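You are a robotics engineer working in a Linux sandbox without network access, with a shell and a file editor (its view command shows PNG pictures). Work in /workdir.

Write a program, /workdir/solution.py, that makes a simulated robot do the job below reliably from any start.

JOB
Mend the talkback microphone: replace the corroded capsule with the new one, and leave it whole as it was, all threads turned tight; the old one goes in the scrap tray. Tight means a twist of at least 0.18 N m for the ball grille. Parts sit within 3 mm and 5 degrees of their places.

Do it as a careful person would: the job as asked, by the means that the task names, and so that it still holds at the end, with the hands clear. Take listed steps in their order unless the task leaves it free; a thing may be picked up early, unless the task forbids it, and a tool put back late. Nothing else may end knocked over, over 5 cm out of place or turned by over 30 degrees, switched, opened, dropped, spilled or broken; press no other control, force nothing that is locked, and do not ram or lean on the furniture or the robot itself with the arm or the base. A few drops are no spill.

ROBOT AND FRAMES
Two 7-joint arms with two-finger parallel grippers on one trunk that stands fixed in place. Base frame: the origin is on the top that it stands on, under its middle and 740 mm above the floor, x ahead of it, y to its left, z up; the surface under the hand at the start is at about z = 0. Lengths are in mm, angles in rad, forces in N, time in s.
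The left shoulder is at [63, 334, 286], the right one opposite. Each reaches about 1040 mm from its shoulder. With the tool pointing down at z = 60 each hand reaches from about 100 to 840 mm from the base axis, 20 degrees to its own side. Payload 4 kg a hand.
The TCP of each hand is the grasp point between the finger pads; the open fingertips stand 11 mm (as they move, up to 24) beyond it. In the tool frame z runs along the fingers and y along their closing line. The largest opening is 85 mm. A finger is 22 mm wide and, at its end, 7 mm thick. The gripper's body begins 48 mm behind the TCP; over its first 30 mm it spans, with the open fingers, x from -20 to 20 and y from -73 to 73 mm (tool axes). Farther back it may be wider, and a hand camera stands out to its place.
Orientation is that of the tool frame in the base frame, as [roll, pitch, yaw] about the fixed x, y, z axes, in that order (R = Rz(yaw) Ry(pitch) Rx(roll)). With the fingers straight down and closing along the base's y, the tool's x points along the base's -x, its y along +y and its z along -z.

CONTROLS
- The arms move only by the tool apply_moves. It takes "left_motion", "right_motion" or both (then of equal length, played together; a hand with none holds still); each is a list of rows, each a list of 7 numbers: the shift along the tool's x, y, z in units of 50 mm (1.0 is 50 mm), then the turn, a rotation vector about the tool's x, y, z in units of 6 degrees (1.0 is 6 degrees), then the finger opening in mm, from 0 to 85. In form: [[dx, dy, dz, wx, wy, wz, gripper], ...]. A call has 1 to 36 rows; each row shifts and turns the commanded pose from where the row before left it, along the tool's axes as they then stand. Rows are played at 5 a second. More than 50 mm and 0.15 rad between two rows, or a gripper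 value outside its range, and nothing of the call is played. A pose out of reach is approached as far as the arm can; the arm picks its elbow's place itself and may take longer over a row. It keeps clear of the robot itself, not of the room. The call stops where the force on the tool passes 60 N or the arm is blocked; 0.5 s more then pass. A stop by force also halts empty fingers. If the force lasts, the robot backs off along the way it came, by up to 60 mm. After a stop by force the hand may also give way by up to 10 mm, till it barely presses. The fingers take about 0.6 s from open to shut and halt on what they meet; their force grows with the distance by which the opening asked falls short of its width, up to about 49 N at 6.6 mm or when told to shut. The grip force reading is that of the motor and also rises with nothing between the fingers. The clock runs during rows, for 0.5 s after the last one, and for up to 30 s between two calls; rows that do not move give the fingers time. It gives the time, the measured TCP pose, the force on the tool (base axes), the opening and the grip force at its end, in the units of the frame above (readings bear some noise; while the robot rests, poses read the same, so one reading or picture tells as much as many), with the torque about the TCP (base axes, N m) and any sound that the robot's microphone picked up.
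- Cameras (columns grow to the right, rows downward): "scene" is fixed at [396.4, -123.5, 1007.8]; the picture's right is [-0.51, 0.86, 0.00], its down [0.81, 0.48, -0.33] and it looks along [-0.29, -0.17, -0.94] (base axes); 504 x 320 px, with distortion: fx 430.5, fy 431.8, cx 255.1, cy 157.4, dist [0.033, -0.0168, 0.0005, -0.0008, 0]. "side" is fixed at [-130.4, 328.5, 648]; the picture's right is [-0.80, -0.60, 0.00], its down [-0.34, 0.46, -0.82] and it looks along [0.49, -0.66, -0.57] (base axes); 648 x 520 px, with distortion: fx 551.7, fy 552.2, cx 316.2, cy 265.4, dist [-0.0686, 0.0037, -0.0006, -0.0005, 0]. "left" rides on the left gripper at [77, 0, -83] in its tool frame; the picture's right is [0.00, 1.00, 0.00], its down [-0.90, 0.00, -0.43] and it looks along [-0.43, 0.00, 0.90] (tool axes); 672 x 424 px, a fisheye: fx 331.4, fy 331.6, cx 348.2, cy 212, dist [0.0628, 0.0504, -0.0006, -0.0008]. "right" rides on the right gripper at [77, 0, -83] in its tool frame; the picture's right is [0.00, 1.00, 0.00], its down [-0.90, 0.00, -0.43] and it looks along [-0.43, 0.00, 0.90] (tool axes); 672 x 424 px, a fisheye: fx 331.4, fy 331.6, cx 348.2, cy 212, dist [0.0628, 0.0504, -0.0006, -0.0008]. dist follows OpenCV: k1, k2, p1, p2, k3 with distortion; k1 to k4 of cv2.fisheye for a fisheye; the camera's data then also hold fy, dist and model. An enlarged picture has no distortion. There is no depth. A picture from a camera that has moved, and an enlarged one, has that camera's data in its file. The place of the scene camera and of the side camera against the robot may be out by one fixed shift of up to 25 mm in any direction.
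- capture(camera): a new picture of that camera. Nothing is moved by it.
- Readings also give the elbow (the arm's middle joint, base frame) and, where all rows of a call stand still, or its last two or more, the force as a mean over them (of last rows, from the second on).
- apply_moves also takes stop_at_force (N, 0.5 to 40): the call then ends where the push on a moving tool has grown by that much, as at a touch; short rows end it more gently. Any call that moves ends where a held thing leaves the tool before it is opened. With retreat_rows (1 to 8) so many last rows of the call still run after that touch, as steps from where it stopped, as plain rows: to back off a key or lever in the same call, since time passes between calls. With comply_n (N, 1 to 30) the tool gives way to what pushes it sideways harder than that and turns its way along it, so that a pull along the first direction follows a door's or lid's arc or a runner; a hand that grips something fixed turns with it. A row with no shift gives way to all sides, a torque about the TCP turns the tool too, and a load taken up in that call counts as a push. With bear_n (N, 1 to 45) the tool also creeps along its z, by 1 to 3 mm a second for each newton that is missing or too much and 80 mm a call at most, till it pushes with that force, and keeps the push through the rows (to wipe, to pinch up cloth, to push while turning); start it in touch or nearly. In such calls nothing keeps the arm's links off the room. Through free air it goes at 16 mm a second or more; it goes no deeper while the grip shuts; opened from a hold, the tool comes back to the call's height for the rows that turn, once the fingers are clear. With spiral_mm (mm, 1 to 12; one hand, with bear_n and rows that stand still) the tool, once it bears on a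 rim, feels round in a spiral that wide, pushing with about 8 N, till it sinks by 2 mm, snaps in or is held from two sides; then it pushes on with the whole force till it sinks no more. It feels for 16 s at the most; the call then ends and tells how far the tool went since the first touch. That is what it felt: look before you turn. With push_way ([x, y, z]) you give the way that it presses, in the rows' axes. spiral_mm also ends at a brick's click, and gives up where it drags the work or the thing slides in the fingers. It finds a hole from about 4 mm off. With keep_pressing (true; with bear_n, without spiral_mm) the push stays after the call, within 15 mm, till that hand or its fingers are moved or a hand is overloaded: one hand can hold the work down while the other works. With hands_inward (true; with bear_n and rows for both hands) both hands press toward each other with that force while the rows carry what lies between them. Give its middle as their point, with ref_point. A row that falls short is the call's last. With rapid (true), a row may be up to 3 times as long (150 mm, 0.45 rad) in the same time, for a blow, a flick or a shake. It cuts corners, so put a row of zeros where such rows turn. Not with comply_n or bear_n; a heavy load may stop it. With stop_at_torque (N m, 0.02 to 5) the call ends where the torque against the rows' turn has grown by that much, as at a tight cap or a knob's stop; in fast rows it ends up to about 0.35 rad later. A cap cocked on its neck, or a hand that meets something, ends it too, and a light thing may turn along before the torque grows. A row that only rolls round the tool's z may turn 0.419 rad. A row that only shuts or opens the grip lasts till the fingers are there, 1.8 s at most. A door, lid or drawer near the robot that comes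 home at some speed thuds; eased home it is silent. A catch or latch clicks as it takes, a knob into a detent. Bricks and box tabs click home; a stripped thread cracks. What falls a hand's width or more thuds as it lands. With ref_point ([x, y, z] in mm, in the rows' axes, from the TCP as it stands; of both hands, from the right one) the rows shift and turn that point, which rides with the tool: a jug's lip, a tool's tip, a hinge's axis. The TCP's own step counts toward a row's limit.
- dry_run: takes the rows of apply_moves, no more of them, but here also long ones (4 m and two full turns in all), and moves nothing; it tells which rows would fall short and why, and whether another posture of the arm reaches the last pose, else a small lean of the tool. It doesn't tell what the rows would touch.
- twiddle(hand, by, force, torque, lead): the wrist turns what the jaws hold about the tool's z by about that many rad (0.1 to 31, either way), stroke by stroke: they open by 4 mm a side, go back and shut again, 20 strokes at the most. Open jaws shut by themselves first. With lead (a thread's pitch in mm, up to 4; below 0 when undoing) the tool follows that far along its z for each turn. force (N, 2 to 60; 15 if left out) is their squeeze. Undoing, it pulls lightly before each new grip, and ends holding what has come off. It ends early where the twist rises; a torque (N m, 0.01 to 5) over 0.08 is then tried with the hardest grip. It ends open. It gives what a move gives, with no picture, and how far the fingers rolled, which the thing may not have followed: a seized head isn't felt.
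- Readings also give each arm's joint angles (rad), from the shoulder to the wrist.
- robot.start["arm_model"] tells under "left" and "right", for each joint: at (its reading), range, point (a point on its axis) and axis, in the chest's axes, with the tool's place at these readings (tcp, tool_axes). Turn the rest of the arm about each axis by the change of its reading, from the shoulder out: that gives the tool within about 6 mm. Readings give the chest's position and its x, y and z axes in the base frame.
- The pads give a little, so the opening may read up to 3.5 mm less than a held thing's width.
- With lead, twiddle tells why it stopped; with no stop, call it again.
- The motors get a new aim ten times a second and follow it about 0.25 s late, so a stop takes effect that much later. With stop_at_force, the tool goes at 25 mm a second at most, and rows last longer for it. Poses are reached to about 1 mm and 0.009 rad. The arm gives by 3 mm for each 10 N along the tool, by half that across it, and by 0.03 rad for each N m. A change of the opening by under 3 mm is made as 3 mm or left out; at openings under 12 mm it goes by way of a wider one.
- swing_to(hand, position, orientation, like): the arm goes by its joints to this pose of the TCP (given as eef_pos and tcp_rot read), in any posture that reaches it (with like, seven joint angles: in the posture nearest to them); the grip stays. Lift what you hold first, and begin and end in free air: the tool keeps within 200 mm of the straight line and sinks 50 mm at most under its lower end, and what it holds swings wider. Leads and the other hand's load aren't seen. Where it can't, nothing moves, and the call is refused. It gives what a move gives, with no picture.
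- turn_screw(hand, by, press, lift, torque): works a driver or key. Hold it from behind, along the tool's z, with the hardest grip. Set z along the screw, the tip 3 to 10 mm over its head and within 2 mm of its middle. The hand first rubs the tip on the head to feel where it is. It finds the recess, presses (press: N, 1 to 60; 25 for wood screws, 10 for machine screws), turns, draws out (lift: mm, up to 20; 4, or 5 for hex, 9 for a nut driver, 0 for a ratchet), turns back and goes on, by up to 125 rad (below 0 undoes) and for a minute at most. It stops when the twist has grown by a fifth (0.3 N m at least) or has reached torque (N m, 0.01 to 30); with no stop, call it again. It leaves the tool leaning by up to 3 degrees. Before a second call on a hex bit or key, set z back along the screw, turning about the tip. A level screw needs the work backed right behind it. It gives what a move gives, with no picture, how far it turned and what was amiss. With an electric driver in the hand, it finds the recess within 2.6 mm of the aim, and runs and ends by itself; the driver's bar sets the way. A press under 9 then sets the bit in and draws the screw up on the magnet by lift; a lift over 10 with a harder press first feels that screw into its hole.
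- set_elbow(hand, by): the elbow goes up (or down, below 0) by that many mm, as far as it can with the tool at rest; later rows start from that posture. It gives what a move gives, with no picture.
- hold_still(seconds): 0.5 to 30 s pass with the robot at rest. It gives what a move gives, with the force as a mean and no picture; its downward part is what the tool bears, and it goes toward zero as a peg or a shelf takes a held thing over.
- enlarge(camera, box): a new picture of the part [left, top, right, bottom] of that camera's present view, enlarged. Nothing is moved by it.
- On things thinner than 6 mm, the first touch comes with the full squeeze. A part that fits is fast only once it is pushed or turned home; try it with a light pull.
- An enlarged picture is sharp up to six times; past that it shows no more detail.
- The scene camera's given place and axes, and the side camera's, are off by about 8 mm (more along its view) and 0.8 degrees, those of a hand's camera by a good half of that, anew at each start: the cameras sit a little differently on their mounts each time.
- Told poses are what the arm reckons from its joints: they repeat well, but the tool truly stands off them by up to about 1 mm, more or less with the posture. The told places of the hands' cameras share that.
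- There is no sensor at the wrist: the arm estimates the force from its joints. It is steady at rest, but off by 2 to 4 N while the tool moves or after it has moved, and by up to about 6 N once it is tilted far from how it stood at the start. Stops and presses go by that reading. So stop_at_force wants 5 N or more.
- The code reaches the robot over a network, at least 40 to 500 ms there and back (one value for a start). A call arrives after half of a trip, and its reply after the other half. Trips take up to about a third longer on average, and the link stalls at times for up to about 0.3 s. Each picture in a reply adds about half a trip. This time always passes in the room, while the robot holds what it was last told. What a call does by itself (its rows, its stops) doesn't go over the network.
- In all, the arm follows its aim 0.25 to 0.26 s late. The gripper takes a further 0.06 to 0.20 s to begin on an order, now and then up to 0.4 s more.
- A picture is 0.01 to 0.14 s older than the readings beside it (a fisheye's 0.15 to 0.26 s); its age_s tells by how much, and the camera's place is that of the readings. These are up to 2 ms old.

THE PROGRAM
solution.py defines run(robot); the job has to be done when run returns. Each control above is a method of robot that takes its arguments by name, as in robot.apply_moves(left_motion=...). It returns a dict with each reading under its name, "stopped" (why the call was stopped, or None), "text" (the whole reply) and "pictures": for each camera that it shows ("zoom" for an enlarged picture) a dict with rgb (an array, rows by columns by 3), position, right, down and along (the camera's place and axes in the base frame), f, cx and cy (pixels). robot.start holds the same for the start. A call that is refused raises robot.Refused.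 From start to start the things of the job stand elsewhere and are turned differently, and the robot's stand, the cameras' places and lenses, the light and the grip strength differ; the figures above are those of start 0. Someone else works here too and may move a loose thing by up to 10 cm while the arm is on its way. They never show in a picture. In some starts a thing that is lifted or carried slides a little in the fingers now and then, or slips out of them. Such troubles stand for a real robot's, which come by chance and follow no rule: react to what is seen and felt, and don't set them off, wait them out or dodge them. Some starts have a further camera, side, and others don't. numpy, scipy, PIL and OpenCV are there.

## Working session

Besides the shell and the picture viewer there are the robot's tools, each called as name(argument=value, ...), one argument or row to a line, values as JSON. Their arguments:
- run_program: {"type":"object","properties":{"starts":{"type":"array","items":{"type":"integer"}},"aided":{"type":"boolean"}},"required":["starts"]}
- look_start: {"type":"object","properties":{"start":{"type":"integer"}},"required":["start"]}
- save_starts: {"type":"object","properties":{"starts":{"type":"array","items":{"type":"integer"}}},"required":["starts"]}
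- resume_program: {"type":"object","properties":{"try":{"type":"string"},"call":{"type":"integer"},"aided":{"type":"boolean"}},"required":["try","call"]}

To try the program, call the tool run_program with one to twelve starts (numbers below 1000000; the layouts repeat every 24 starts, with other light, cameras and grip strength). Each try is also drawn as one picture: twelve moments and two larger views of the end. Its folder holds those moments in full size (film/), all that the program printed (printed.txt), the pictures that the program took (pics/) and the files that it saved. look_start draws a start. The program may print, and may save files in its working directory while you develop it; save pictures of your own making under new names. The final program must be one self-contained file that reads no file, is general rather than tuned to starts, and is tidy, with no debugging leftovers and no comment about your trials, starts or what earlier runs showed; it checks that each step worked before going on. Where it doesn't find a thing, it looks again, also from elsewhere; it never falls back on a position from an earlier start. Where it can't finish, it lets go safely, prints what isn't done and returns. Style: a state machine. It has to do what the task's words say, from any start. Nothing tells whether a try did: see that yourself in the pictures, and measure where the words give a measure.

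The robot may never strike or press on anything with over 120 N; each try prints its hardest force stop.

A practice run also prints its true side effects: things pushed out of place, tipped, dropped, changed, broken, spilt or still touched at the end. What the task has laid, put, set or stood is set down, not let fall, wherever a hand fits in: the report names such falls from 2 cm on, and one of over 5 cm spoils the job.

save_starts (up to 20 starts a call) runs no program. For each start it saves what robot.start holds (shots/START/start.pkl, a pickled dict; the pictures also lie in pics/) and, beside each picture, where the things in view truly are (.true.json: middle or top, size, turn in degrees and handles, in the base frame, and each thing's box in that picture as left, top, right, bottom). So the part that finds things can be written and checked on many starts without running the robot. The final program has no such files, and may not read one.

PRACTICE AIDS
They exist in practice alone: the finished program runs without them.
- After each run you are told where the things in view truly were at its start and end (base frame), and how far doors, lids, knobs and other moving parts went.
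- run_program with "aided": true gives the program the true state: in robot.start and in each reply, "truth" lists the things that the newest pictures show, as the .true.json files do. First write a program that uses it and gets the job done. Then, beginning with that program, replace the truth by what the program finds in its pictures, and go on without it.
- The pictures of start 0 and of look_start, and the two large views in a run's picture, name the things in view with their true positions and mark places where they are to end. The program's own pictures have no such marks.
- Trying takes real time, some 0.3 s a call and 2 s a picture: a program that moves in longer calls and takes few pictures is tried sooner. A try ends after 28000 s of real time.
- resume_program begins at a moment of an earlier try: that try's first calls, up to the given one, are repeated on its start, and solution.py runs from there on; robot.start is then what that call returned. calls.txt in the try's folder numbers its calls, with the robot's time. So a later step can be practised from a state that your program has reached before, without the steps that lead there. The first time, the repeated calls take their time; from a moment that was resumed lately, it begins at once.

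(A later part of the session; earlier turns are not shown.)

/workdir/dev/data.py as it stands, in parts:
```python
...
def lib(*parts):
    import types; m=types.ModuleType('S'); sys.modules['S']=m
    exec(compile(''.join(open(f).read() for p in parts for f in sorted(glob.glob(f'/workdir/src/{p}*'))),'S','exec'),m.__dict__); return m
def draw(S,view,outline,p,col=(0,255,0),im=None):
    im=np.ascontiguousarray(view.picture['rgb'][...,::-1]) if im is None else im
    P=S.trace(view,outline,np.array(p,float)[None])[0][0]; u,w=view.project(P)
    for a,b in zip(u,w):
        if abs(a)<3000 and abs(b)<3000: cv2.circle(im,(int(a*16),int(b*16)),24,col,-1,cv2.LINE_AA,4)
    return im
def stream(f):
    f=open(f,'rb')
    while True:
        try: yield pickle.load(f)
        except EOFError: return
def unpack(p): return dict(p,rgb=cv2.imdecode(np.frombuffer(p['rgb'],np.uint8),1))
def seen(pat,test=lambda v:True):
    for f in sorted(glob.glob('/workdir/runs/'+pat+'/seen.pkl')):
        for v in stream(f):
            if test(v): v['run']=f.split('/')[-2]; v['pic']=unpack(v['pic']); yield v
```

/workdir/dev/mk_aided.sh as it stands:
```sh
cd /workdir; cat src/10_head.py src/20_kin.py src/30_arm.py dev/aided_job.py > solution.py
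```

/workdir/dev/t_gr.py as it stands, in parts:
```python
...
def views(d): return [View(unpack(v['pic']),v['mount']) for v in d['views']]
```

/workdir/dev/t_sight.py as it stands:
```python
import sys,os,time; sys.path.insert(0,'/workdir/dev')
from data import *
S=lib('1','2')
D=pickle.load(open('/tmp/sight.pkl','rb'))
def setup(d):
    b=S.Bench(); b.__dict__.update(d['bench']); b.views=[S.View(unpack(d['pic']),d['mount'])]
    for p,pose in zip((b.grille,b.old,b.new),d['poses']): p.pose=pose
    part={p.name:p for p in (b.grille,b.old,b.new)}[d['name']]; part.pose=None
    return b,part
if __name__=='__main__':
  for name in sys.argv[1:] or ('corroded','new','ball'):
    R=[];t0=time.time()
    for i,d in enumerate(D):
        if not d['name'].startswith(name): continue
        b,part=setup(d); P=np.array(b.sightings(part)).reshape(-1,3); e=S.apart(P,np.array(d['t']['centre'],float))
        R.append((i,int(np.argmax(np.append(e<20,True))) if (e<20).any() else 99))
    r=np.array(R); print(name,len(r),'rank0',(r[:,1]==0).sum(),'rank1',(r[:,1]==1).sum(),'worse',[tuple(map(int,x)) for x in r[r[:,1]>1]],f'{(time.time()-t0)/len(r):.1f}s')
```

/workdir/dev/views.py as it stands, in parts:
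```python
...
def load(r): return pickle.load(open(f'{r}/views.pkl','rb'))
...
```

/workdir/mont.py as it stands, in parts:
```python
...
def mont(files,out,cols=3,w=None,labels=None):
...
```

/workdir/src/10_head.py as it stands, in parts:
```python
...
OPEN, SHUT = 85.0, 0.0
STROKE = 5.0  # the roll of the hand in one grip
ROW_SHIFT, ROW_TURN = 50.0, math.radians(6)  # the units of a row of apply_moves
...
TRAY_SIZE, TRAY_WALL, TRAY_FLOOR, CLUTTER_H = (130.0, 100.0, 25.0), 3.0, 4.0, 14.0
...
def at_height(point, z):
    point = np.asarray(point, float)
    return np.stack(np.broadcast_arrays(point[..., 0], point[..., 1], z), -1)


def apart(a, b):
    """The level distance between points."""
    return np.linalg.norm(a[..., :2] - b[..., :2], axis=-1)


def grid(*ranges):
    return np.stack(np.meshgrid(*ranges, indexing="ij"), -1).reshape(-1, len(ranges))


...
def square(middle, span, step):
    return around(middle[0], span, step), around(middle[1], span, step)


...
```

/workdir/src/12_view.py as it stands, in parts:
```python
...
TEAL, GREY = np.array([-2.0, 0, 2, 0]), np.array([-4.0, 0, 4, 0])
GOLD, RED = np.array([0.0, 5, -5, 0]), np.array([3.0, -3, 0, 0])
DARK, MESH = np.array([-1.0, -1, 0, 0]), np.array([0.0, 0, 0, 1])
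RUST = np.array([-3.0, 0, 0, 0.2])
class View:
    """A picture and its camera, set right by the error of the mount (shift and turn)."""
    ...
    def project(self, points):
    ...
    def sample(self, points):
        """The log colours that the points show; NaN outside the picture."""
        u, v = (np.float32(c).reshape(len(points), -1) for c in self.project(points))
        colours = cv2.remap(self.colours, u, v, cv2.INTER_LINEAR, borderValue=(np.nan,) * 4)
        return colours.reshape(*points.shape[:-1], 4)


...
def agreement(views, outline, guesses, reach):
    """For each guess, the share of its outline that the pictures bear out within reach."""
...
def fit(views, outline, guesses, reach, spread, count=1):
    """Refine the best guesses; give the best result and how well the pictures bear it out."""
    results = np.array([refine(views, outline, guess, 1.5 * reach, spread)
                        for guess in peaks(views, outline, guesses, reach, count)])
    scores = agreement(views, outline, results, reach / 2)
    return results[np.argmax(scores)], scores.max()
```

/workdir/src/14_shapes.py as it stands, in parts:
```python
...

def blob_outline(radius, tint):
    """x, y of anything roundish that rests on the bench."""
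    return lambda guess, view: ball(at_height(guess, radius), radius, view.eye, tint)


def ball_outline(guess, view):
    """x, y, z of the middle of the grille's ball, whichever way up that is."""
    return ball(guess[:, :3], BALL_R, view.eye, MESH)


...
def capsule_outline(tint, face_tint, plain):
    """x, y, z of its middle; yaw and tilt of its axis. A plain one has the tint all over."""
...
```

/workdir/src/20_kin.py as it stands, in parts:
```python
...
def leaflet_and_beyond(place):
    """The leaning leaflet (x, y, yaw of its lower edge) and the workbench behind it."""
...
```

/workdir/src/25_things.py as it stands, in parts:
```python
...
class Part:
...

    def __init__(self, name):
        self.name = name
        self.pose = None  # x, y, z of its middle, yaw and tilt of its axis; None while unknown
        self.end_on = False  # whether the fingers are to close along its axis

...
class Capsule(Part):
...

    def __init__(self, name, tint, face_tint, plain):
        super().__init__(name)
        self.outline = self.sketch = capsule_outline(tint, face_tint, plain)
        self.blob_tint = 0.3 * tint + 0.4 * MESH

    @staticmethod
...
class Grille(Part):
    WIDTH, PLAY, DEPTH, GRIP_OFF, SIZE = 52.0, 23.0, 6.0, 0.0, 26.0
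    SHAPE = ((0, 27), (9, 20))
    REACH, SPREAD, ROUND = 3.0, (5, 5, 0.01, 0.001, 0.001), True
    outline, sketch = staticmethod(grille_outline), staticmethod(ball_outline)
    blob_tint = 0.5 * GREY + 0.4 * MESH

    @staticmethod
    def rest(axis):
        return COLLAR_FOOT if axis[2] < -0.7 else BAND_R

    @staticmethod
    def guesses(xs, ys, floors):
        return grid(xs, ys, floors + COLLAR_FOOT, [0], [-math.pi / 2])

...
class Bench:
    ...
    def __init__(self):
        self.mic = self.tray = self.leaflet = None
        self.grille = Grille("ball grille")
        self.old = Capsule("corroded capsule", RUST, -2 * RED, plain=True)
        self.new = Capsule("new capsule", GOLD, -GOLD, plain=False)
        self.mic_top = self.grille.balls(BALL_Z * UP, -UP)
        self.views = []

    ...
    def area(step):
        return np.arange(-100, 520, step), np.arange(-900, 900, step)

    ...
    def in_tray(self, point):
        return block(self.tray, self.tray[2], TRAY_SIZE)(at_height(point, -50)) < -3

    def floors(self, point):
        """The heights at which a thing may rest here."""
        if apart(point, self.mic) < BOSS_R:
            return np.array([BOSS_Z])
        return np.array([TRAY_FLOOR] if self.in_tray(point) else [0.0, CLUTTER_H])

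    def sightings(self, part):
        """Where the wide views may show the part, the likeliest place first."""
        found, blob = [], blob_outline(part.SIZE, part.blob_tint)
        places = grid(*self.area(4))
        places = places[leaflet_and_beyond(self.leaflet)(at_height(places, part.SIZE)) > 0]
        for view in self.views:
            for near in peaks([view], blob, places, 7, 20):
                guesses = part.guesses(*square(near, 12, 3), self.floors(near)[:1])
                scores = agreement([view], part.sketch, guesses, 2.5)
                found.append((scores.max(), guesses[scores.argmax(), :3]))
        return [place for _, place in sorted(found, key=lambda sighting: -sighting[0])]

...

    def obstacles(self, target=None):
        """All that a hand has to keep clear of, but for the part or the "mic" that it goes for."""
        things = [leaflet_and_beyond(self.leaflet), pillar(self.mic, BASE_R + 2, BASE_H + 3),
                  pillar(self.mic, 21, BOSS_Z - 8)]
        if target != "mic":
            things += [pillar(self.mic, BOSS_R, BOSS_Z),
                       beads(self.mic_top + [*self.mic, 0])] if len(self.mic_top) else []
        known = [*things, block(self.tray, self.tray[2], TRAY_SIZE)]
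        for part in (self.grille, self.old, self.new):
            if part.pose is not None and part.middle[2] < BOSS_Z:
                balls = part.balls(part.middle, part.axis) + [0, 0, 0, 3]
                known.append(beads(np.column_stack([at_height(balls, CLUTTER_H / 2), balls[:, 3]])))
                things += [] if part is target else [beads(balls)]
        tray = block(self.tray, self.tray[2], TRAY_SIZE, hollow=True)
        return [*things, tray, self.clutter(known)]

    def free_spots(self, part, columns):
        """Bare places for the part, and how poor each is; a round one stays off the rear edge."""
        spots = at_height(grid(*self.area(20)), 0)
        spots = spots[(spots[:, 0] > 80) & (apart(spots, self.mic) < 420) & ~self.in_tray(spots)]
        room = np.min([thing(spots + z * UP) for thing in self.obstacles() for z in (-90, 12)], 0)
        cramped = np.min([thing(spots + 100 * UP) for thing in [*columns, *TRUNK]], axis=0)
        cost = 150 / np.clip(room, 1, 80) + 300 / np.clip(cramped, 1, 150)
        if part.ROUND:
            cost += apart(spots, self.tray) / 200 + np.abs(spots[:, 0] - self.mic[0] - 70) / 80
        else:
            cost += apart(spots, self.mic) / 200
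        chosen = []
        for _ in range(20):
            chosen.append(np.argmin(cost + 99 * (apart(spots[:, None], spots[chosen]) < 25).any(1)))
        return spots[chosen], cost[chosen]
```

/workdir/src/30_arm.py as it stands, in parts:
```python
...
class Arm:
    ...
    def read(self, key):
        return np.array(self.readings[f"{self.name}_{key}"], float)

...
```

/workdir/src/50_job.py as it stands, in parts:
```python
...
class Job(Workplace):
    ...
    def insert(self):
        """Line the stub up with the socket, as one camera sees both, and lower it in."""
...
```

View /workdir/v/a.png

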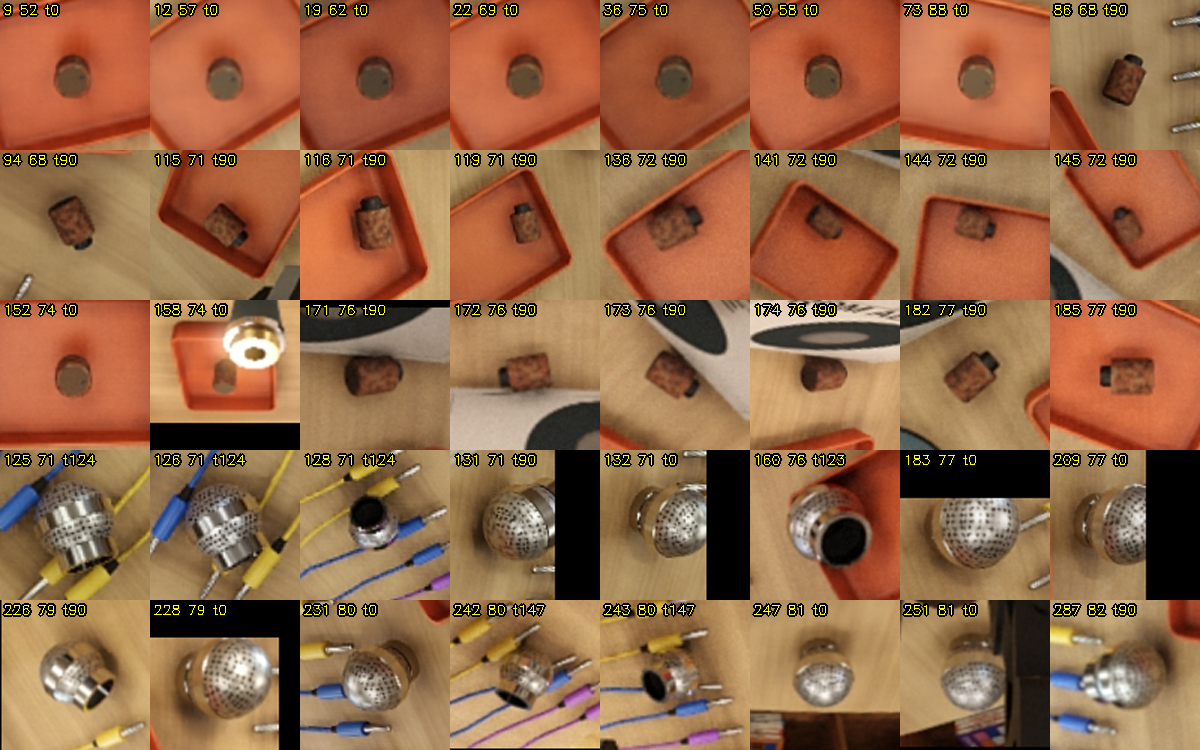

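```bash
cd /workdir; cat > /tmp/a.py <<'E'
import sys; sys.path.insert(0,'/workdir/dev')
from t_sight import *
M=np.array([[1,0,0,0],[-1,1,1,0],[0,-1,0,0],[0,0,0,1.]])
def inner(w,P,r):
    off=np.array([[0,0,0]]+[[r*np.cos(a),r*np.sin(a),0] for a in np.arange(8)*np.pi/4]+[[r/2*np.cos(a),r/2*np.sin(a),0] for a in np.arange(6)*np.pi/3])
    return np.nanmean(w.sample(P[:,None]+off),1)@M
for name in ('corroded','new','ball'):
    T=[];F=[]
    for i,d in enumerate(D):
        if not d['name'].startswith(name): continue
        b,part=setup(d); w=b.views[0]
        cells=S.at_height(S.grid(*b.area(8)),0); cells=cells[(S.apart(cells,w.eye)<400)&(S.leaflet_and_beyond(b.leaflet)(cells)>0)]
        usual=np.nanmedian(w.sample(cells)@M,0)
        T.append([*(inner(w,np.array([d['t']['centre']],float),part.SIZE*.55)[0]-usual),d['t']['tilt']>45,b.in_tray(np.array(d['t']['centre'],float)),*usual])
    T=np.array(T)
    for k in sorted(set(map(tuple,T[:,4:6]))):
        X=T[(T[:,4:6]==k).all(1)]; print(name,k,len(X)); print(np.percentile(X[:,:4],[0,10,50,90,100],axis=0).T.round(2).tolist())
print(np.percentile(T[:,6:],[0,10,50,90,100],axis=0).T)
E
python /tmp/a.py 2>&1 | grep -v Warn
```

```text
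corroded (np.float64(0.0), np.float64(1.0)) 40
[[0.04, 0.05, 0.08, 0.31, 0.38], [-0.07, -0.06, -0.03, 0.01, 0.09], [-1.07, -0.84, -0.59, -0.53, -0.51], [0.39, 0.46, 0.64, 1.42, 1.59]]
corroded (np.float64(1.0), np.float64(0.0)) 14
[[0.23, 0.24, 0.25, 0.3, 0.33], [-0.02, -0.02, 0.01, 0.03, 0.04], [-0.86, -0.75, -0.64, -0.54, -0.52], [1.14, 1.22, 1.38, 1.53, 1.57]]
corroded (np.float64(1.0), np.float64(1.0)) 17
[[0.22, 0.25, 0.28, 0.3, 0.31], [-0.04, -0.03, 0.02, 0.04, 0.05], [-0.83, -0.78, -0.61, -0.54, -0.51], [0.93, 1.16, 1.48, 1.68, 2.08]]
new (np.float64(1.0), np.float64(0.0)) 92
[[-0.11, -0.05, -0.01, 0.09, 0.13], [0.07, 0.17, 0.29, 0.43, 0.5], [-0.64, -0.26, 0.09, 0.21, 0.32], [1.54, 1.71, 2.07, 2.43, 2.69]]
ball (np.float64(0.0), np.float64(0.0)) 66
[[-0.17, -0.15, -0.12, -0.09, -0.04], [-0.32, -0.3, -0.26, -0.23, -0.2], [-0.26, -0.18, -0.01, 0.11, 0.14], [1.36, 1.5, 1.66, 1.9, 2.04]]
ball (np.float64(1.0), np.float64(0.0)) 59
[[-0.18, -0.15, -0.12, -0.08, -0.03], [-0.34, -0.31, -0.27, -0.22, -0.17], [-1.86, -1.36, -0.08, 0.08, 0.17], [1.3, 1.58, 1.85, 2.06, 2.28]]
ball (np.float64(1.0), np.float64(1.0)) 4
[[-0.13, -0.12, -0.09, -0.08, -0.08], [-0.29, -0.28, -0.23, -0.2, -0.19], [-1.11, -1.03, -0.51, -0.08, -0.03], [1.92, 1.94, 1.99, 2.12, 2.16]]
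[[ 0.11  0.16  0.19  0.22  0.26]
 [ 0.27  0.32  0.36  0.39  0.43]
 [ 4.81  4.92  5.04  5.15  5.23]
 [-3.72 -3.63 -3.51 -3.42 -3.32]]
```

```bash
cd /workdir; cp -r src dev/src_bak4; cat > /tmp/e.py <<'E'
import sys; sys.path.insert(0,'/workdir/dev'); from ed import *
cut('src/25_things.py','    def sightings','    def obstacles','''    def shades(self, view, height):
        """The bench from above: red less green, green less blue, green and busyness, over wood's."""
        xs, ys = self.area(CELL)
        cells = at_height(grid(xs, ys), height).reshape(len(xs), len(ys), 3)
        shades = view.sample(cells) @ [[1, 0, 0, 0], [-1, 1, 1, 0], [0, -1, 0, 0], [0, 0, 0, 1]]
        shades[leaflet_and_beyond(self.leaflet)(cells) < -5] = np.nan
        return cells, shades - np.nanmedian(shades[apart(cells, view.eye) < 350], axis=0)

    def sightings(self, part):
        """Where the wide views may show the part, by its colour and outline; the likeliest first."""
        found = []
        for view in self.views:
            cells, shades = self.shades(view, part.SIZE)
            shades = cv2.GaussianBlur(shades, (0, 0), part.SIZE / CELL / 4)
            unlike = np.nan_to_num(np.abs((shades - part.shade) / part.shade_span), nan=9).max(-1)
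            for _ in range(8):
                near, off = cells[unlike == unlike.min()][0], unlike.min()
                if off > 1.5:
                    break
                guesses = part.guesses(*square(near, part.SIZE, 3), self.floors(near)[:1])
                scores = agreement([view], part.sketch, guesses, 2.5)
                found.append((scores.max() - 0.3 * off, guesses[scores.argmax(), :3]))
                unlike[apart(cells, near) < 1.5 * part.SIZE] = 9
        return [place for _, place in sorted(found, key=lambda sighting: -sighting[0])]

    def clutter(self, known):
        """Whatever no view shows as bare wood, apart from the known things, as a low obstacle."""
        bare = False
        for view in self.views:
            cells, shades = self.shades(view, CLUTTER_H / 2)
            bare |= (np.abs(shades[..., :3]) < [0.14, 0.22, 1.2]).all(-1)
        bare |= np.min([thing(cells) for thing in known], axis=0) < 5
        bare = cv2.morphologyEx(np.uint8(bare), cv2.MORPH_CLOSE, np.ones((3, 3)))
        bare = cv2.morphologyEx(bare, cv2.MORPH_OPEN, np.ones((7, 7)))
        outside, inside = (cv2.distanceTransform(mask, cv2.DIST_L2, 5) for mask in (bare, 1 - bare))
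        gaps = CELL * (outside - inside)

        def distance(p):
            where = np.moveaxis(p - cells[0, 0], -1, 0)[:2] / CELL
            return np.maximum(map_coordinates(gaps, where, order=1), p[..., 2] - CLUTTER_H)
        return distance

''')
sub('src/25_things.py',
('''    def __init__(self, name, tint, face_tint, plain):
        super().__init__(name)
        self.outline = self.sketch = capsule_outline(tint, face_tint, plain)
        self.blob_tint = 0.3 * tint + 0.4 * MESH
''','''    def __init__(self, name, shade, shade_span, outline):
        super().__init__(name, shade, shade_span)
        self.outline = self.sketch = outline
'''),
('''    def __init__(self, name):
        self.name = name
''','''    def __init__(self, name, shade, shade_span):
        self.name, self.shade, self.shade_span = name, shade, shade_span
'''),
('''    blob_tint = 0.5 * GREY + 0.4 * MESH
''',''),
('''        self.grille = Grille("ball grille")
        self.old = Capsule("corroded capsule", RUST, -2 * RED, plain=True)
        self.new = Capsule("new capsule", GOLD, -GOLD, plain=False)
''','''        self.grille = Grille("ball grille", (-0.12, -0.27, -0.3, 1.9), (0.1, 0.12, 1.2, 0.6))
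        self.old = Capsule("corroded capsule", (0.22, 0, -0.7, 1.2), (0.18, 0.1, 0.35, 0.9),
                           capsule_outline(RUST, -2 * RED, plain=True))
        self.new = Capsule("new capsule", (0, 0.32, -0.1, 2.1), (0.13, 0.25, 0.6, 0.7),
                           capsule_outline(GOLD, -GOLD, plain=False))
'''))
cut('src/14_shapes.py','def blob_outline','def ball_outline','')
sub('src/10_head.py',('STROKE = 5.0','CELL = 2.0  # the grain of a map of the bench\nSTROKE = 5.0'))
E
python /tmp/e.py; python dev/t_sight.py 2>&1 | grep -v Warn
```

```text
corroded 71 rank0 70 rank1 1 worse [] 0.7s
new 92 rank0 92 rank1 0 worse [] 0.6s
ball 129 rank0 92 rank1 7 worse [(6, 99), (13, 99), (21, 99), (26, 99), (32, 99), (53, 99), (65, 99), (67, 99), (103, 99), (123, 99), (125, 3), (131, 99), (132, 2), (143, 99), (183, 99), (201, 99), (209, 99), (210, 99), (214, 99), (220, 99), (225, 99), (229, 99), (232, 2), (242, 99), (243, 99), (250, 99), (251, 4), (285, 99), (287, 3), (291, 99)] 0.2s
```

```bash
cd /workdir; cat > /tmp/b.py <<'E'
import sys; sys.path.insert(0,'/workdir/dev')
from t_sight import *
for i in map(int,sys.argv[1].split(',')):
    d=D[i]; b,part=setup(d); w=b.views[0]; c=np.array(d['t']['centre'],float)
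    cells,sh=b.shades(w,part.SIZE); g=cv2.GaussianBlur(sh,(0,0),part.SIZE/2/4); k=np.unravel_index(S.apart(cells,c).argmin(),cells.shape[:2])
    P=np.array(b.sightings(part)).reshape(-1,3)
    print(i,c,d['t']['tilt'],sh[k],g[k],np.array(w.project(c)).round(),S.apart(P,c).round()[:5])
E
python /tmp/b.py 6,13,21,26,32,53,65,67,103,123,125,143,201,210,214,220,225,229,232,242,243,250,285,291 2>&1 | grep -v Warn
```

```text
6 [359. -18.  28.] 0 [-0.17 -0.31  0.18  1.37] [-0.13 -0.28  0.08  1.49] [449. 251.] [376.  98. 113. 250. 506.]
13 [379.  61.  28.] 0 [-0.15 -0.28  0.28  1.8 ] [-0.11 -0.24  0.02  1.59] [493. 188.] [396. 195. 186. 180. 200.]
21 [120. 180.  28.] 0 [-0.13 -0.26 -0.04  1.42] [nan nan nan nan] [229.  24.] [180. 385. 353. 352. 374.]
26 [140. 181.  28.] 0 [-0.11 -0.23 -0.21  1.29] [-0.11 -0.23 -0.09  1.47] [244.  43.] [329. 373. 163. 366. 284.]
32 [ 52. 241.  28.] 0 [-0.15 -0.3   0.13  1.39] [-0.15 -0.31  0.14  1.47] [308. 219.] [493. 501. 239. 252. 257.]
53 [139. 180.  28.] 0 [-0.12 -0.23 -0.29  1.6 ] [nan nan nan nan] [254.  19.] [170. 353. 167. 374. 397.]
65 [ 69. 174.  28.] 0 [-0.11 -0.24 -0.12  1.64] [nan nan nan nan] [167.  33.] [192. 476. 409. 412. 477.]
67 [ 99. 141.  28.] 0 [-0.14 -0.27  0.05  1.45] [-0.14 -0.29  0.08  1.46] [241.  55.] [354. 334. 143. 466. 396.]
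103 [295. 163.  27.] 147 [-0.12 -0.22 -2.04  2.77] [nan nan nan nan] [371.  25.] [456. 330. 327. 427. 620.]
123 [319. -60.  28.] 0 [-0.16 -0.31  0.25  1.17] [-0.13 -0.28  0.04  1.64] [446.  92.] [759. 341. 576. 333. 112.]
125 [ 312. -167.   26.] 124 [-0.16 -0.3  -0.02  1.75] [-0.16 -0.3   0.07  1.84] [450. 151.] [365. 362. 545.  16. 314.]
143 [ 139. -160.   28.] 0 [-0.15 -0.29  0.16  0.85] [-0.14 -0.29  0.14  1.27] [279. 144.] [200. 517. 605. 233. 531.]
201 [366. -81.  28.] 167 [-0.18 -0.32 -0.01  1.25] [-0.18 -0.33 -0.03  1.22] [335.  85.] [376. 670. 745. 959. 435.]
210 [279. -60.  28.] 0 [-0.15 -0.31  0.04  1.73] [-0.16 -0.32  0.19  1.37] [355. 141.] [284. 312. 486. 350. 334.]
214 [ 260. -120.   28.] 0 [-0.14 -0.29  0.19  1.63] [-0.13 -0.28  0.13  1.45] [476.  87.] [292. 313. 283. 464. 305.]
220 [ 260. -120.   28.] 0 [-0.14 -0.29  0.04  1.84] [-0.16 -0.31  0.16  1.5 ] [344. 146.] [683. 290. 538. 285. 433.]
225 [ 265. -118.   28.] 167 [-0.16 -0.32 -2.53  0.75] [-0.14 -0.31 -2.04  1.72] [342. 144.] [690. 697. 544. 293. 441.]
229 [ 285. -100.   28.] 0 [-0.16 -0.3   0.1   1.87] [-0.16 -0.31  0.17  1.39] [344. 141.] [328. 440. 549. 701. 268.]
232 [320. -61.  28.] 0 [-0.14 -0.28  0.09  2.19] [nan nan nan nan] [511.  27.] [350. 282.   3. 252. 337.]
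242 [ 326. -143.   27.] 147 [-0.12 -0.26  0.08  1.77] [-0.09 -0.22 -0.09  1.77] [384. 376.] [ 41. 448.  63. 380. 413.]
243 [ 326. -143.   27.] 147 [-0.12 -0.3   0.13  1.8 ] [-0.03 -0.21 -0.18  1.93] [283. 228.] [456.  33.  33.  24. 152.]
250 [  1. 160.  28.] 0 [-0.16 -0.31  0.37  1.42] [-0.13 -0.27  0.2   1.54] [347. 155.] [242. 242. 144. 567. 598.]
285 [ 286. -119.   28.] 180 [-0.16 -0.24 -1.94  1.32] [-0.12 -0.24 -1.72  1.42] [359. 148.] [510.  90. 501. 558. 629.]
291 [ 140. -160.   28.] 0 [-0.16 -0.31  0.28  1.39] [-0.15 -0.3   0.18  1.29] [352. 148.] [200. 378. 327. 198. 301.]
```

```bash
cd /workdir; cat > /tmp/e.py <<'E'
import sys; sys.path.insert(0,'/workdir/dev'); from ed import *
sub('src/25_things.py',('(-0.12, -0.27, -0.3, 1.9), (0.1, 0.12, 1.2, 0.6)','(-0.12, -0.27, -0.1, 1.65), (0.08, 0.08, 1.6, 0.5)'),
('for _ in range(8):\n                near, off','for _ in range(20):\n                near, off'),('part.SIZE / CELL / 4','part.SIZE / CELL / 3'))
E
python /tmp/e.py; python dev/t_sight.py 2>&1 | grep -v Warn
```

```text
corroded 71 rank0 69 rank1 2 worse [] 1.5s
new 92 rank0 92 rank1 0 worse [] 1.4s
ball 129 rank0 99 rank1 5 worse [(21, 99), (30, 99), (40, 99), (45, 4), (53, 99), (56, 99), (62, 99), (65, 99), (103, 99), (125, 2), (128, 3), (131, 99), (132, 99), (168, 4), (179, 6), (183, 99), (190, 5), (209, 99), (222, 99), (223, 2), (228, 99), (232, 99), (234, 99), (242, 99), (243, 99)] 0.4s
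```

```bash
cd /workdir; sed -i 's|part.SIZE/2/4|part.SIZE/2/3|' /tmp/b.py; python /tmp/b.py 30,40,45,56,62,125,128,168,179,190,222,223,234,242,243 2>&1 | grep -v Warn; cat > /tmp/c.py <<'E'
import sys; sys.path.insert(0,'/workdir/dev')
from t_sight import *
ims=[]
for i in map(int,sys.argv[1].split(',')):
    d=D[i]; b,part=setup(d); w=b.views[0]; im=np.ascontiguousarray(w.picture['rgb'][...,::-1])
    for k,p in enumerate(b.sightings(part)[:5]):
        u,y=map(int,w.project(p)); cv2.putText(im,str(k),(u-5,y+5),0,.7,(0,255,0),2)
    ims.append(im)
mont(ims,'v/a.png',3,440,sys.argv[1].split(','))
E
python /tmp/c.py 45,128,168,179,190,242 2>&1 | grep -v Warn
```

```text
30 [118. 181.  28.] 0 [-0.12 -0.25 -0.03  1.55] [nan nan nan nan] [233.  25.] [361. 389. 472. 354. 184.]
40 [132. 256.  28.] 0 [-0.15 -0.3   0.02  2.02] [nan nan nan nan] [275.  33.] [296. 159. 494. 290. 495.]
45 [140. 179.  28.] 0 [-0.13 -0.23 -0.15  1.96] [nan nan nan nan] [257.  30.] [372. 352. 366. 364.   0.]
56 [140. 179.  28.] 0 [-0.12 -0.23 -0.23  1.52] [nan nan nan nan] [251.  20.] [372. 353. 167. 387. 345.]
62 [140. 179.  28.] 0 [-0.12 -0.26 -0.09  1.97] [nan nan nan nan] [261.  24.] [167. 373. 328. 170. 322.]
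125 [ 312. -167.   26.] 124 [-0.16 -0.3  -0.02  1.75] [-0.14 -0.29  0.01  1.85] [450. 151.] [361. 360.  16. 547. 545.]
128 [ 312. -167.   26.] 124 [-0.1  -0.25 -0.81  3.06] [-0.1  -0.28 -1.03  2.38] [290. 241.] [383.  76.  46.   4. 384.]
168 [223.  17.  31.] 123 [-0.08 -0.13 -1.6   3.17] [-0.05 -0.18 -1.12  2.18] [305. 338.] [143. 254. 176. 253.  14.]
179 [318. -59.  28.] 0 [-0.15 -0.29  0.3   1.76] [-0.07 -0.21 -0.12  1.76] [ 88. 226.] [ 25. 304.  98. 314.  62.]
190 [ 220. -145.   27.] 123 [ 0.06  0.05 -0.47  2.34] [-0.05 -0.15 -0.49  2.11] [ 44. 234.] [135. 134. 127. 129. 153.]
222 [338. -66.  27.] 147 [-0.12 -0.27  0.12  1.82] [-0.07 -0.2  -0.18  2.06] [533. 188.] [293. 406. 129. 151. 311.]
223 [338. -66.  27.] 147 [-0.13 -0.27  0.02  2.45] [-0.08 -0.2  -0.24  2.13] [179. 218.] [287. 286.   8. 310. 109.]
234 [320. -61.  28.] 0 [-0.14 -0.29  0.15  2.07] [nan nan nan nan] [478.  33.] [426. 342. 408. 559. 540.]
242 [ 326. -143.   27.] 147 [-0.12 -0.26  0.08  1.77] [-0.07 -0.19 -0.15  1.75] [384. 376.] [ 41. 446. 382. 456.  63.]
243 [ 326. -143.   27.] 147 [-0.12 -0.3   0.13  1.8 ] [-0.02 -0.18 -0.28  1.89] [283. 228.] [ 32.  23. 454. 152. 149.]
```

View /workdir/v/a.png

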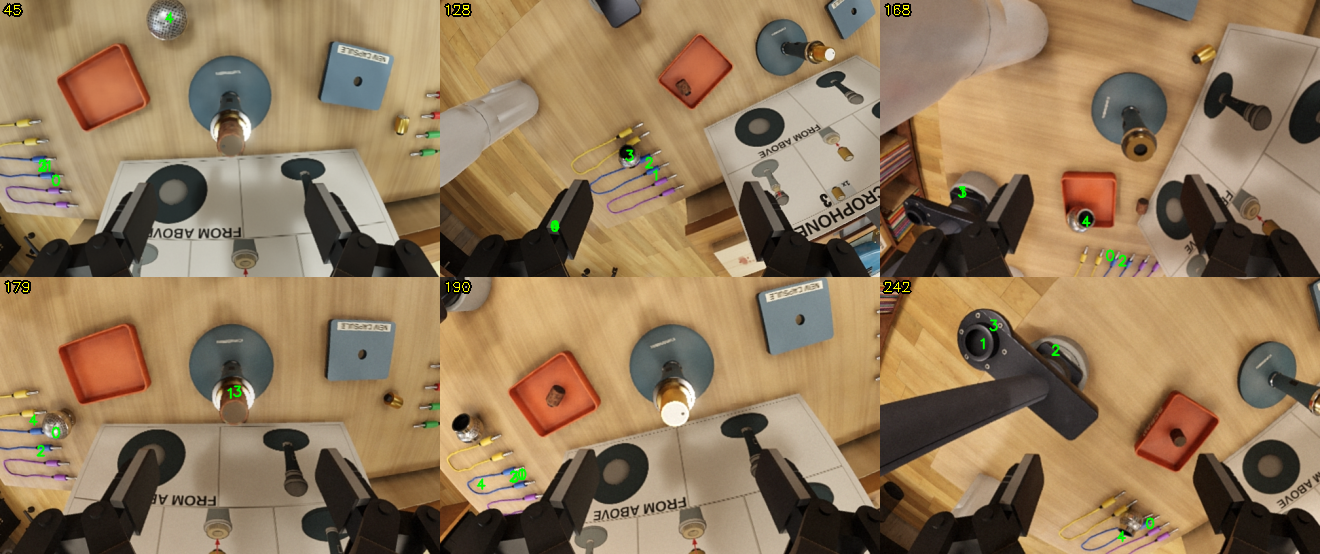

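```bash
cd /workdir; cat > /tmp/e.py <<'E'
import sys; sys.path.insert(0,'/workdir/dev'); from ed import *
cut('src/25_things.py','            shades = cv2.GaussianBlur(shades','        return [place for _, place in sorted(found','''            alike = np.nan_to_num(np.exp(-(((shades - part.shade) / part.shade_span) ** 2).sum(-1)))
            alike = cv2.GaussianBlur(alike, (0, 0), part.SIZE / CELL / 2)
            for _ in range(8):
                near, share = cells[alike == alike.max()][0], alike.max()
                guesses = part.guesses(*square(near, part.SIZE, 3), self.floors(near)[:1])
                scores = agreement([view], part.sketch, guesses, 2.5)
                found.append((scores.max() * share, guesses[scores.argmax(), :3]))
                alike[apart(cells, near) < 2 * part.SIZE] = 0
''')
sub('src/25_things.py',('(-0.12, -0.27, -0.1, 1.65), (0.08, 0.08, 1.6, 0.5)','(-0.14, -0.29, -0.1, 1.9), (0.1, 0.14, 2.0, 0.9)'),
('(0.22, 0, -0.7, 1.2), (0.18, 0.1, 0.35, 0.9)','(0.22, 0, -0.7, 1.4), (0.22, 0.14, 0.45, 1.3)'),
('(0, 0.32, -0.1, 2.1), (0.13, 0.25, 0.6, 0.7)','(0, 0.35, -0.1, 2.1), (0.17, 0.3, 1.0, 1.0)'))
E
python /tmp/e.py; python dev/t_sight.py 2>&1 | grep -v Warn
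```

```text
corroded 71 rank0 57 rank1 0 worse [(5, 99), (19, 99), (22, 99), (31, 99), (39, 99), (57, 99), (63, 99), (77, 99), (81, 99), (154, 99), (233, 99), (235, 99), (252, 99), (253, 99)] 0.6s
new 92 rank0 89 rank1 0 worse [(156, 99), (188, 99), (258, 5)] 0.6s
ball 129 rank0 115 rank1 4 worse [(103, 99), (131, 99), (165, 2), (225, 99), (240, 99), (242, 99), (243, 99), (265, 99), (284, 99), (285, 99)] 0.2s
```

```bash
cd /workdir; python /tmp/b.py 5,19,22,31,154,233,252,156,188,225,240,265,284 2>&1 | grep -v Warn; python /tmp/c.py 5,19,154,233,156,225 2>&1 | grep -v Warn
```

```text
5 [220.  60.  21.] 0 [ 0.03 -0.09 -0.57  0.28] [ 0.11 -0.05 -0.62  0.9 ] [346. 147.] [360. 331. 429. 321. 462.]
19 [250.  56.  21.] 0 [ 0.02 -0.09 -0.55 -0.19] [ 0.08 -0.07 -0.57  0.71] [347. 140.] [365. 392. 356. 374. 379.]
22 [236.  61.  21.] 0 [ 0.05 -0.06 -0.61  0.11] [ 0.11 -0.04 -0.62  0.84] [350. 147.] [351. 345. 364. 326. 322.]
31 [196.  54.  21.] 0 [ 0.05 -0.05 -0.59  0.01] [ 0.15 -0.04 -0.69  0.91] [349. 146.] [814. 831. 816. 858. 841.]
154 [219.  60.  21.] 0 [ 0.47  0.03 -1.06  1.34] [ 0.43  0.02 -1.    1.48] [185. 221.] [653. 849. 850. 857. 643.]
233 [222.  56.  21.] 0 [ 0.05 -0.04 -0.54 -0.35] [ 0.12 -0.03 -0.58  0.65] [344. 137.] [145. 358. 311. 346. 312.]
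252 [230.  55.  21.] 0 [ 0.03 -0.05 -0.58 -0.02] [ 0.11 -0.04 -0.62  0.83] [348. 146.] [355. 349. 318. 334. 362.]
156 [265. 429.  11.] 90 [-0.01  0.38  0.14  1.78] [ 0.08  0.43 -0.35  2.2 ] [514.  51.] [566. 562. 568. 570. 825.]
188 [320. 524.  12.] 90 [-0.17 -0.11  0.23  1.85] [-0.1   0.08  0.11  2.02] [347. 132.] [441. 515. 532. 439. 441.]
225 [ 265. -118.   28.] 167 [-0.16 -0.32 -2.53  0.75] [-0.12 -0.29 -1.72  1.86] [342. 144.] [692. 693. 292. 324. 684.]
240 [ 326. -143.   27.] 147 [-0.09 -0.35 -2.28  1.87] [-0.09 -0.32 -1.52  1.99] [ 40. 100.] [671. 353. 381. 377. 357.]
265 [221. 119.  28.] 167 [-0.12 -0.32 -2.12  1.56] [-0.12 -0.24 -1.4   1.75] [349. 147.] [624. 276. 293. 320. 292.]
284 [322. -79.  28.] 180 [-0.15 -0.29 -1.96  2.03] [-0.11 -0.25 -1.6   1.62] [354. 147.] [631. 339. 644. 582. 395.]
```

View /workdir/v/a.png

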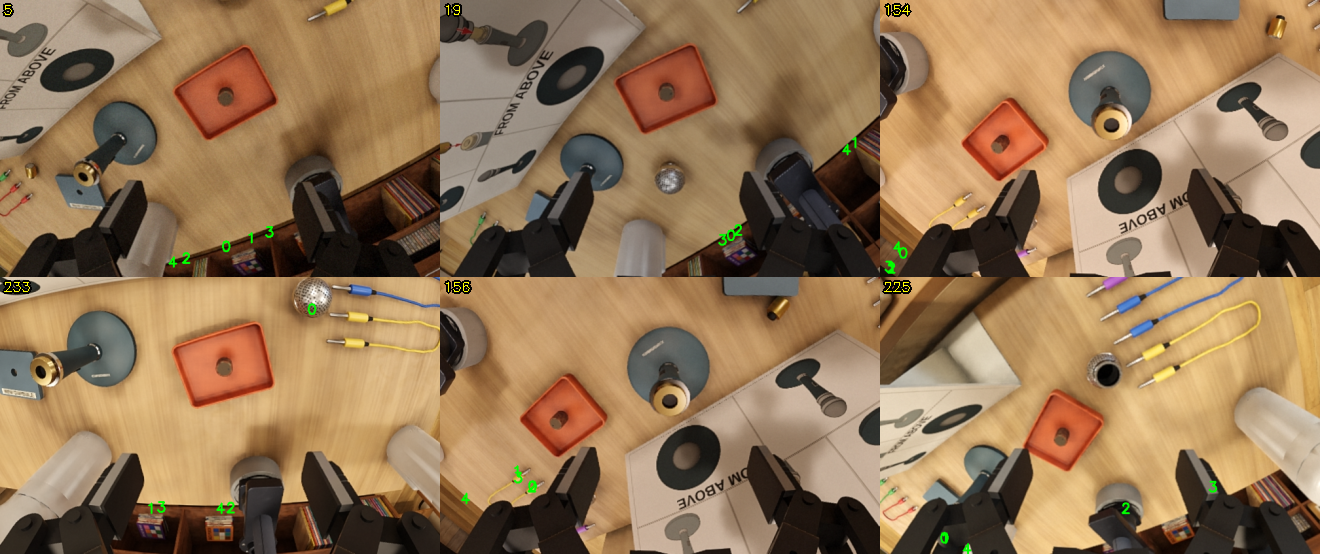

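```bash
cd /workdir; cat > /tmp/e.py <<'E'
import sys; sys.path.insert(0,'/workdir/dev'); from ed import *
sub('src/25_things.py',('(-0.14, -0.29, -0.1, 1.9), (0.1, 0.14, 2.0, 0.9)','(-0.14, -0.29, -0.3, 1.9), (0.1, 0.14, 3.0, 0.9)'),
('(0.22, 0, -0.7, 1.4), (0.22, 0.14, 0.45, 1.3)','(0.2, 0, -0.65, 1.2), (0.22, 0.14, 0.35, 1.5)'),
('for _ in range(8):\n                near, share','for _ in range(20):\n                near, share'),
('scores.max() * share','scores.max() + share / 2'))
E
python /tmp/e.py; python dev/t_sight.py 2>&1 | grep -v Warn
```

```text
corroded 71 rank0 66 rank1 2 worse [(31, 99), (154, 99), (253, 99)] 1.9s
new 92 rank0 92 rank1 0 worse [] 1.7s
ball 129 rank0 116 rank1 9 worse [(131, 99), (242, 99), (243, 99), (251, 2)] 0.4s
```

```bash
cd /workdir; cat > dev/t_old.py <<'E'
import sys,pickle,os; sys.path.insert(0,'/workdir/dev')
from data import *
import math
S=lib('1','2')
def dataset():
    if os.path.exists('/tmp/old.pkl'): return pickle.load(open('/tmp/old.pkl','rb'))
    D=[];keys=set()
    for f in sorted(glob.glob('/workdir/runs/02[01357]*/seen.pkl')):
      for v in stream(f):
        if not(v['kind']=='enlarge' and v['by'] in('confirm','study') and v['state']=='FETCH_OLD'): continue
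        t=v['truth'].get('corroded capsule')
        if not t or not 0<t['centre'][2]<45: continue
        w=S.View.__new__(S.View); p=w.picture=v['pic']; w.axes=np.array([p['right'],p['down'],p['along']]); w.eye=np.array(p['position'])
        u,y=w.project(np.array(t['centre'],float)); inside=.15<u/(2*p['cx'])<.85 and .15<y/(2*p['cy'])<.85
        outside=not(-.2<u/(2*p['cx'])<1.2 and -.2<y/(2*p['cy'])<1.2)
        if not inside and not outside: continue
        if t['tilt']<45 and inside and sum(d['run']==f for d in D)>0: continue
        D.append(dict(v,run=f,t=t,inside=inside))
    pickle.dump(D,open('/tmp/old.pkl','wb')); return D
D=dataset()
from collections import Counter
print(Counter((d['inside'],d['by'],d['t']['tilt']//45) for d in D))
for tint in ([-3,0,0,.2],[-2,-1,0,.2],[-1.5,-1.5,0,.2],[-1.5,-1.5,0,.4],[-1,-2,0,.4],[-2,-2,1,.3],[-2,-2,0,.3]):
    part=S.Capsule('o',0,1,S.capsule_outline(np.array(tint,float),-2*S.RED,plain=True)); out={}
    for d in D:
        w=S.View(unpack(d['pic']),d['mount']); c=np.array(d['t']['centre'],float)
        if not d['inside']:
            if len(out.get('neg',[]))>=24: continue
            c=w.eye+w.axes[2]*(12-w.eye[2])/w.axes[2][2]
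        fl=np.array([4. if 14<c[2]<16.9 or 19<c[2]<22 else 0.])
        pose,sc=S.fit([w],part.outline,part.guesses(*S.square(c,8 if d['inside'] else 24,2),fl),part.REACH,part.SPREAD,2)
        k='neg' if not d['inside'] else d['by']+('_lying' if d['t']['tilt']>45 else '_up')
        out.setdefault(k,[]).append((sc,S.apart(pose,c)))
    print(tint,{k:(np.sort(np.array(v)[:,0])[::-1 if k=='neg' else 1][:4].round(2).tolist(),round(float(np.array(v)[:,1].max()),1)) for k,v in out.items()})
E
time python dev/t_old.py
```

```text
Counter({(np.False_, 'study', 2): 59, (np.True_, 'study', 0): 37, (np.True_, 'study', 2): 23, (np.True_, 'confirm', 2): 4, (np.False_, 'confirm', 2): 4, (np.False_, 'confirm', 0): 3})
[-3, 0, 0, 0.2] {'study_lying': ([0.0, 0.0, 0.25, 0.37], 11.3), 'study_up': ([0.86, 0.9, 0.91, 0.91], 1.8), 'neg': ([0.67, 0.66, 0.61, 0.44], 33.9), 'confirm_lying': ([0.47, 0.49, 0.53, 0.78], 5.9)}
[-2, -1, 0, 0.2] {'study_lying': ([0.0, 0.0, 0.23, 0.41], 11.3), 'study_up': ([0.79, 0.83, 0.85, 0.86], 1.8), 'neg': ([0.66, 0.62, 0.45, 0.4], 33.9), 'confirm_lying': ([0.51, 0.51, 0.66, 0.82], 6.9)}
[-1.5, -1.5, 0, 0.2] {'study_lying': ([0.0, 0.0, 0.23, 0.44], 11.3), 'study_up': ([0.76, 0.79, 0.81, 0.84], 1.9), 'neg': ([0.66, 0.63, 0.45, 0.4], 33.9), 'confirm_lying': ([0.52, 0.53, 0.67, 0.83], 6.9)}
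[-1.5, -1.5, 0, 0.4] {'study_lying': ([0.0, 0.0, 0.23, 0.35], 11.3), 'study_up': ([0.8, 0.84, 0.85, 0.88], 1.9), 'neg': ([0.66, 0.63, 0.47, 0.39], 33.9), 'confirm_lying': ([0.51, 0.55, 0.7, 0.83], 6.0)}
[-1, -2, 0, 0.4] {'study_lying': ([0.0, 0.0, 0.23, 0.36], 11.3), 'study_up': ([0.77, 0.8, 0.81, 0.86], 1.9), 'neg': ([0.66, 0.64, 0.47, 0.39], 33.9), 'confirm_lying': ([0.53, 0.56, 0.71, 0.83], 7.0)}
[-2, -2, 1, 0.3] {'study_lying': ([0.0, 0.0, 0.25, 0.37], 11.3), 'study_up': ([0.81, 0.87, 0.87, 0.87], 1.8), 'neg': ([0.66, 0.63, 0.46, 0.39], 35.9), 'confirm_lying': ([0.51, 0.53, 0.68, 0.83], 6.0)}
[-2, -2, 0, 0.3] {'study_lying': ([0.0, 0.0, 0.21, 0.35], 11.3), 'study_up': ([0.78, 0.82, 0.84, 0.88], 1.8), 'neg': ([0.65, 0.62, 0.46, 0.44], 37.4), 'confirm_lying': ([0.54, 0.56, 0.69, 0.84], 6.0)}
real	2m29.586s
user	2m21.276s
sys	0m7.656s
```

```bash
cd /workdir; python - <<'E'
s=open('dev/t_old.py').read(); open('dev/t_old2.py','w').write(s[:s.index('for tint in')]+'''
part=S.Capsule('o',0,1,S.capsule_outline(np.array([-2,-1,0,.2]),-2*S.RED,plain=True)); ims=[];L=[]
for d in D:
    if d['inside'] and d['t']['tilt']<45: continue
    w=S.View(unpack(d['pic']),d['mount']); c=np.array(d['t']['centre'],float)
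    if not d['inside']: c=w.eye+w.axes[2]*(12-w.eye[2])/w.axes[2][2]
    fl=np.array([4. if 14<c[2]<16.9 or 19<c[2]<22 else 0.])
    pose,sc=S.fit([w],part.outline,part.guesses(*S.square(c,8 if d['inside'] else 24,2),fl),part.REACH,part.SPREAD,2)
    if d['inside'] and sc<.7 or not d['inside'] and sc>.42:
        ims.append(draw(S,w,part.outline,pose)); L.append(f"{d['run'].split('/')[-2]} {d['by']} {d['inside']} {sc:.2f}")
mont(ims[:20],'v/a.png',5,250,L)
''')
E
python dev/t_old2.py
```

```text
Counter({(np.False_, 'study', 2): 59, (np.True_, 'study', 0): 37, (np.True_, 'study', 2): 23, (np.True_, 'confirm', 2): 4, (np.False_, 'confirm', 2): 4, (np.False_, 'confirm', 0): 3})
```

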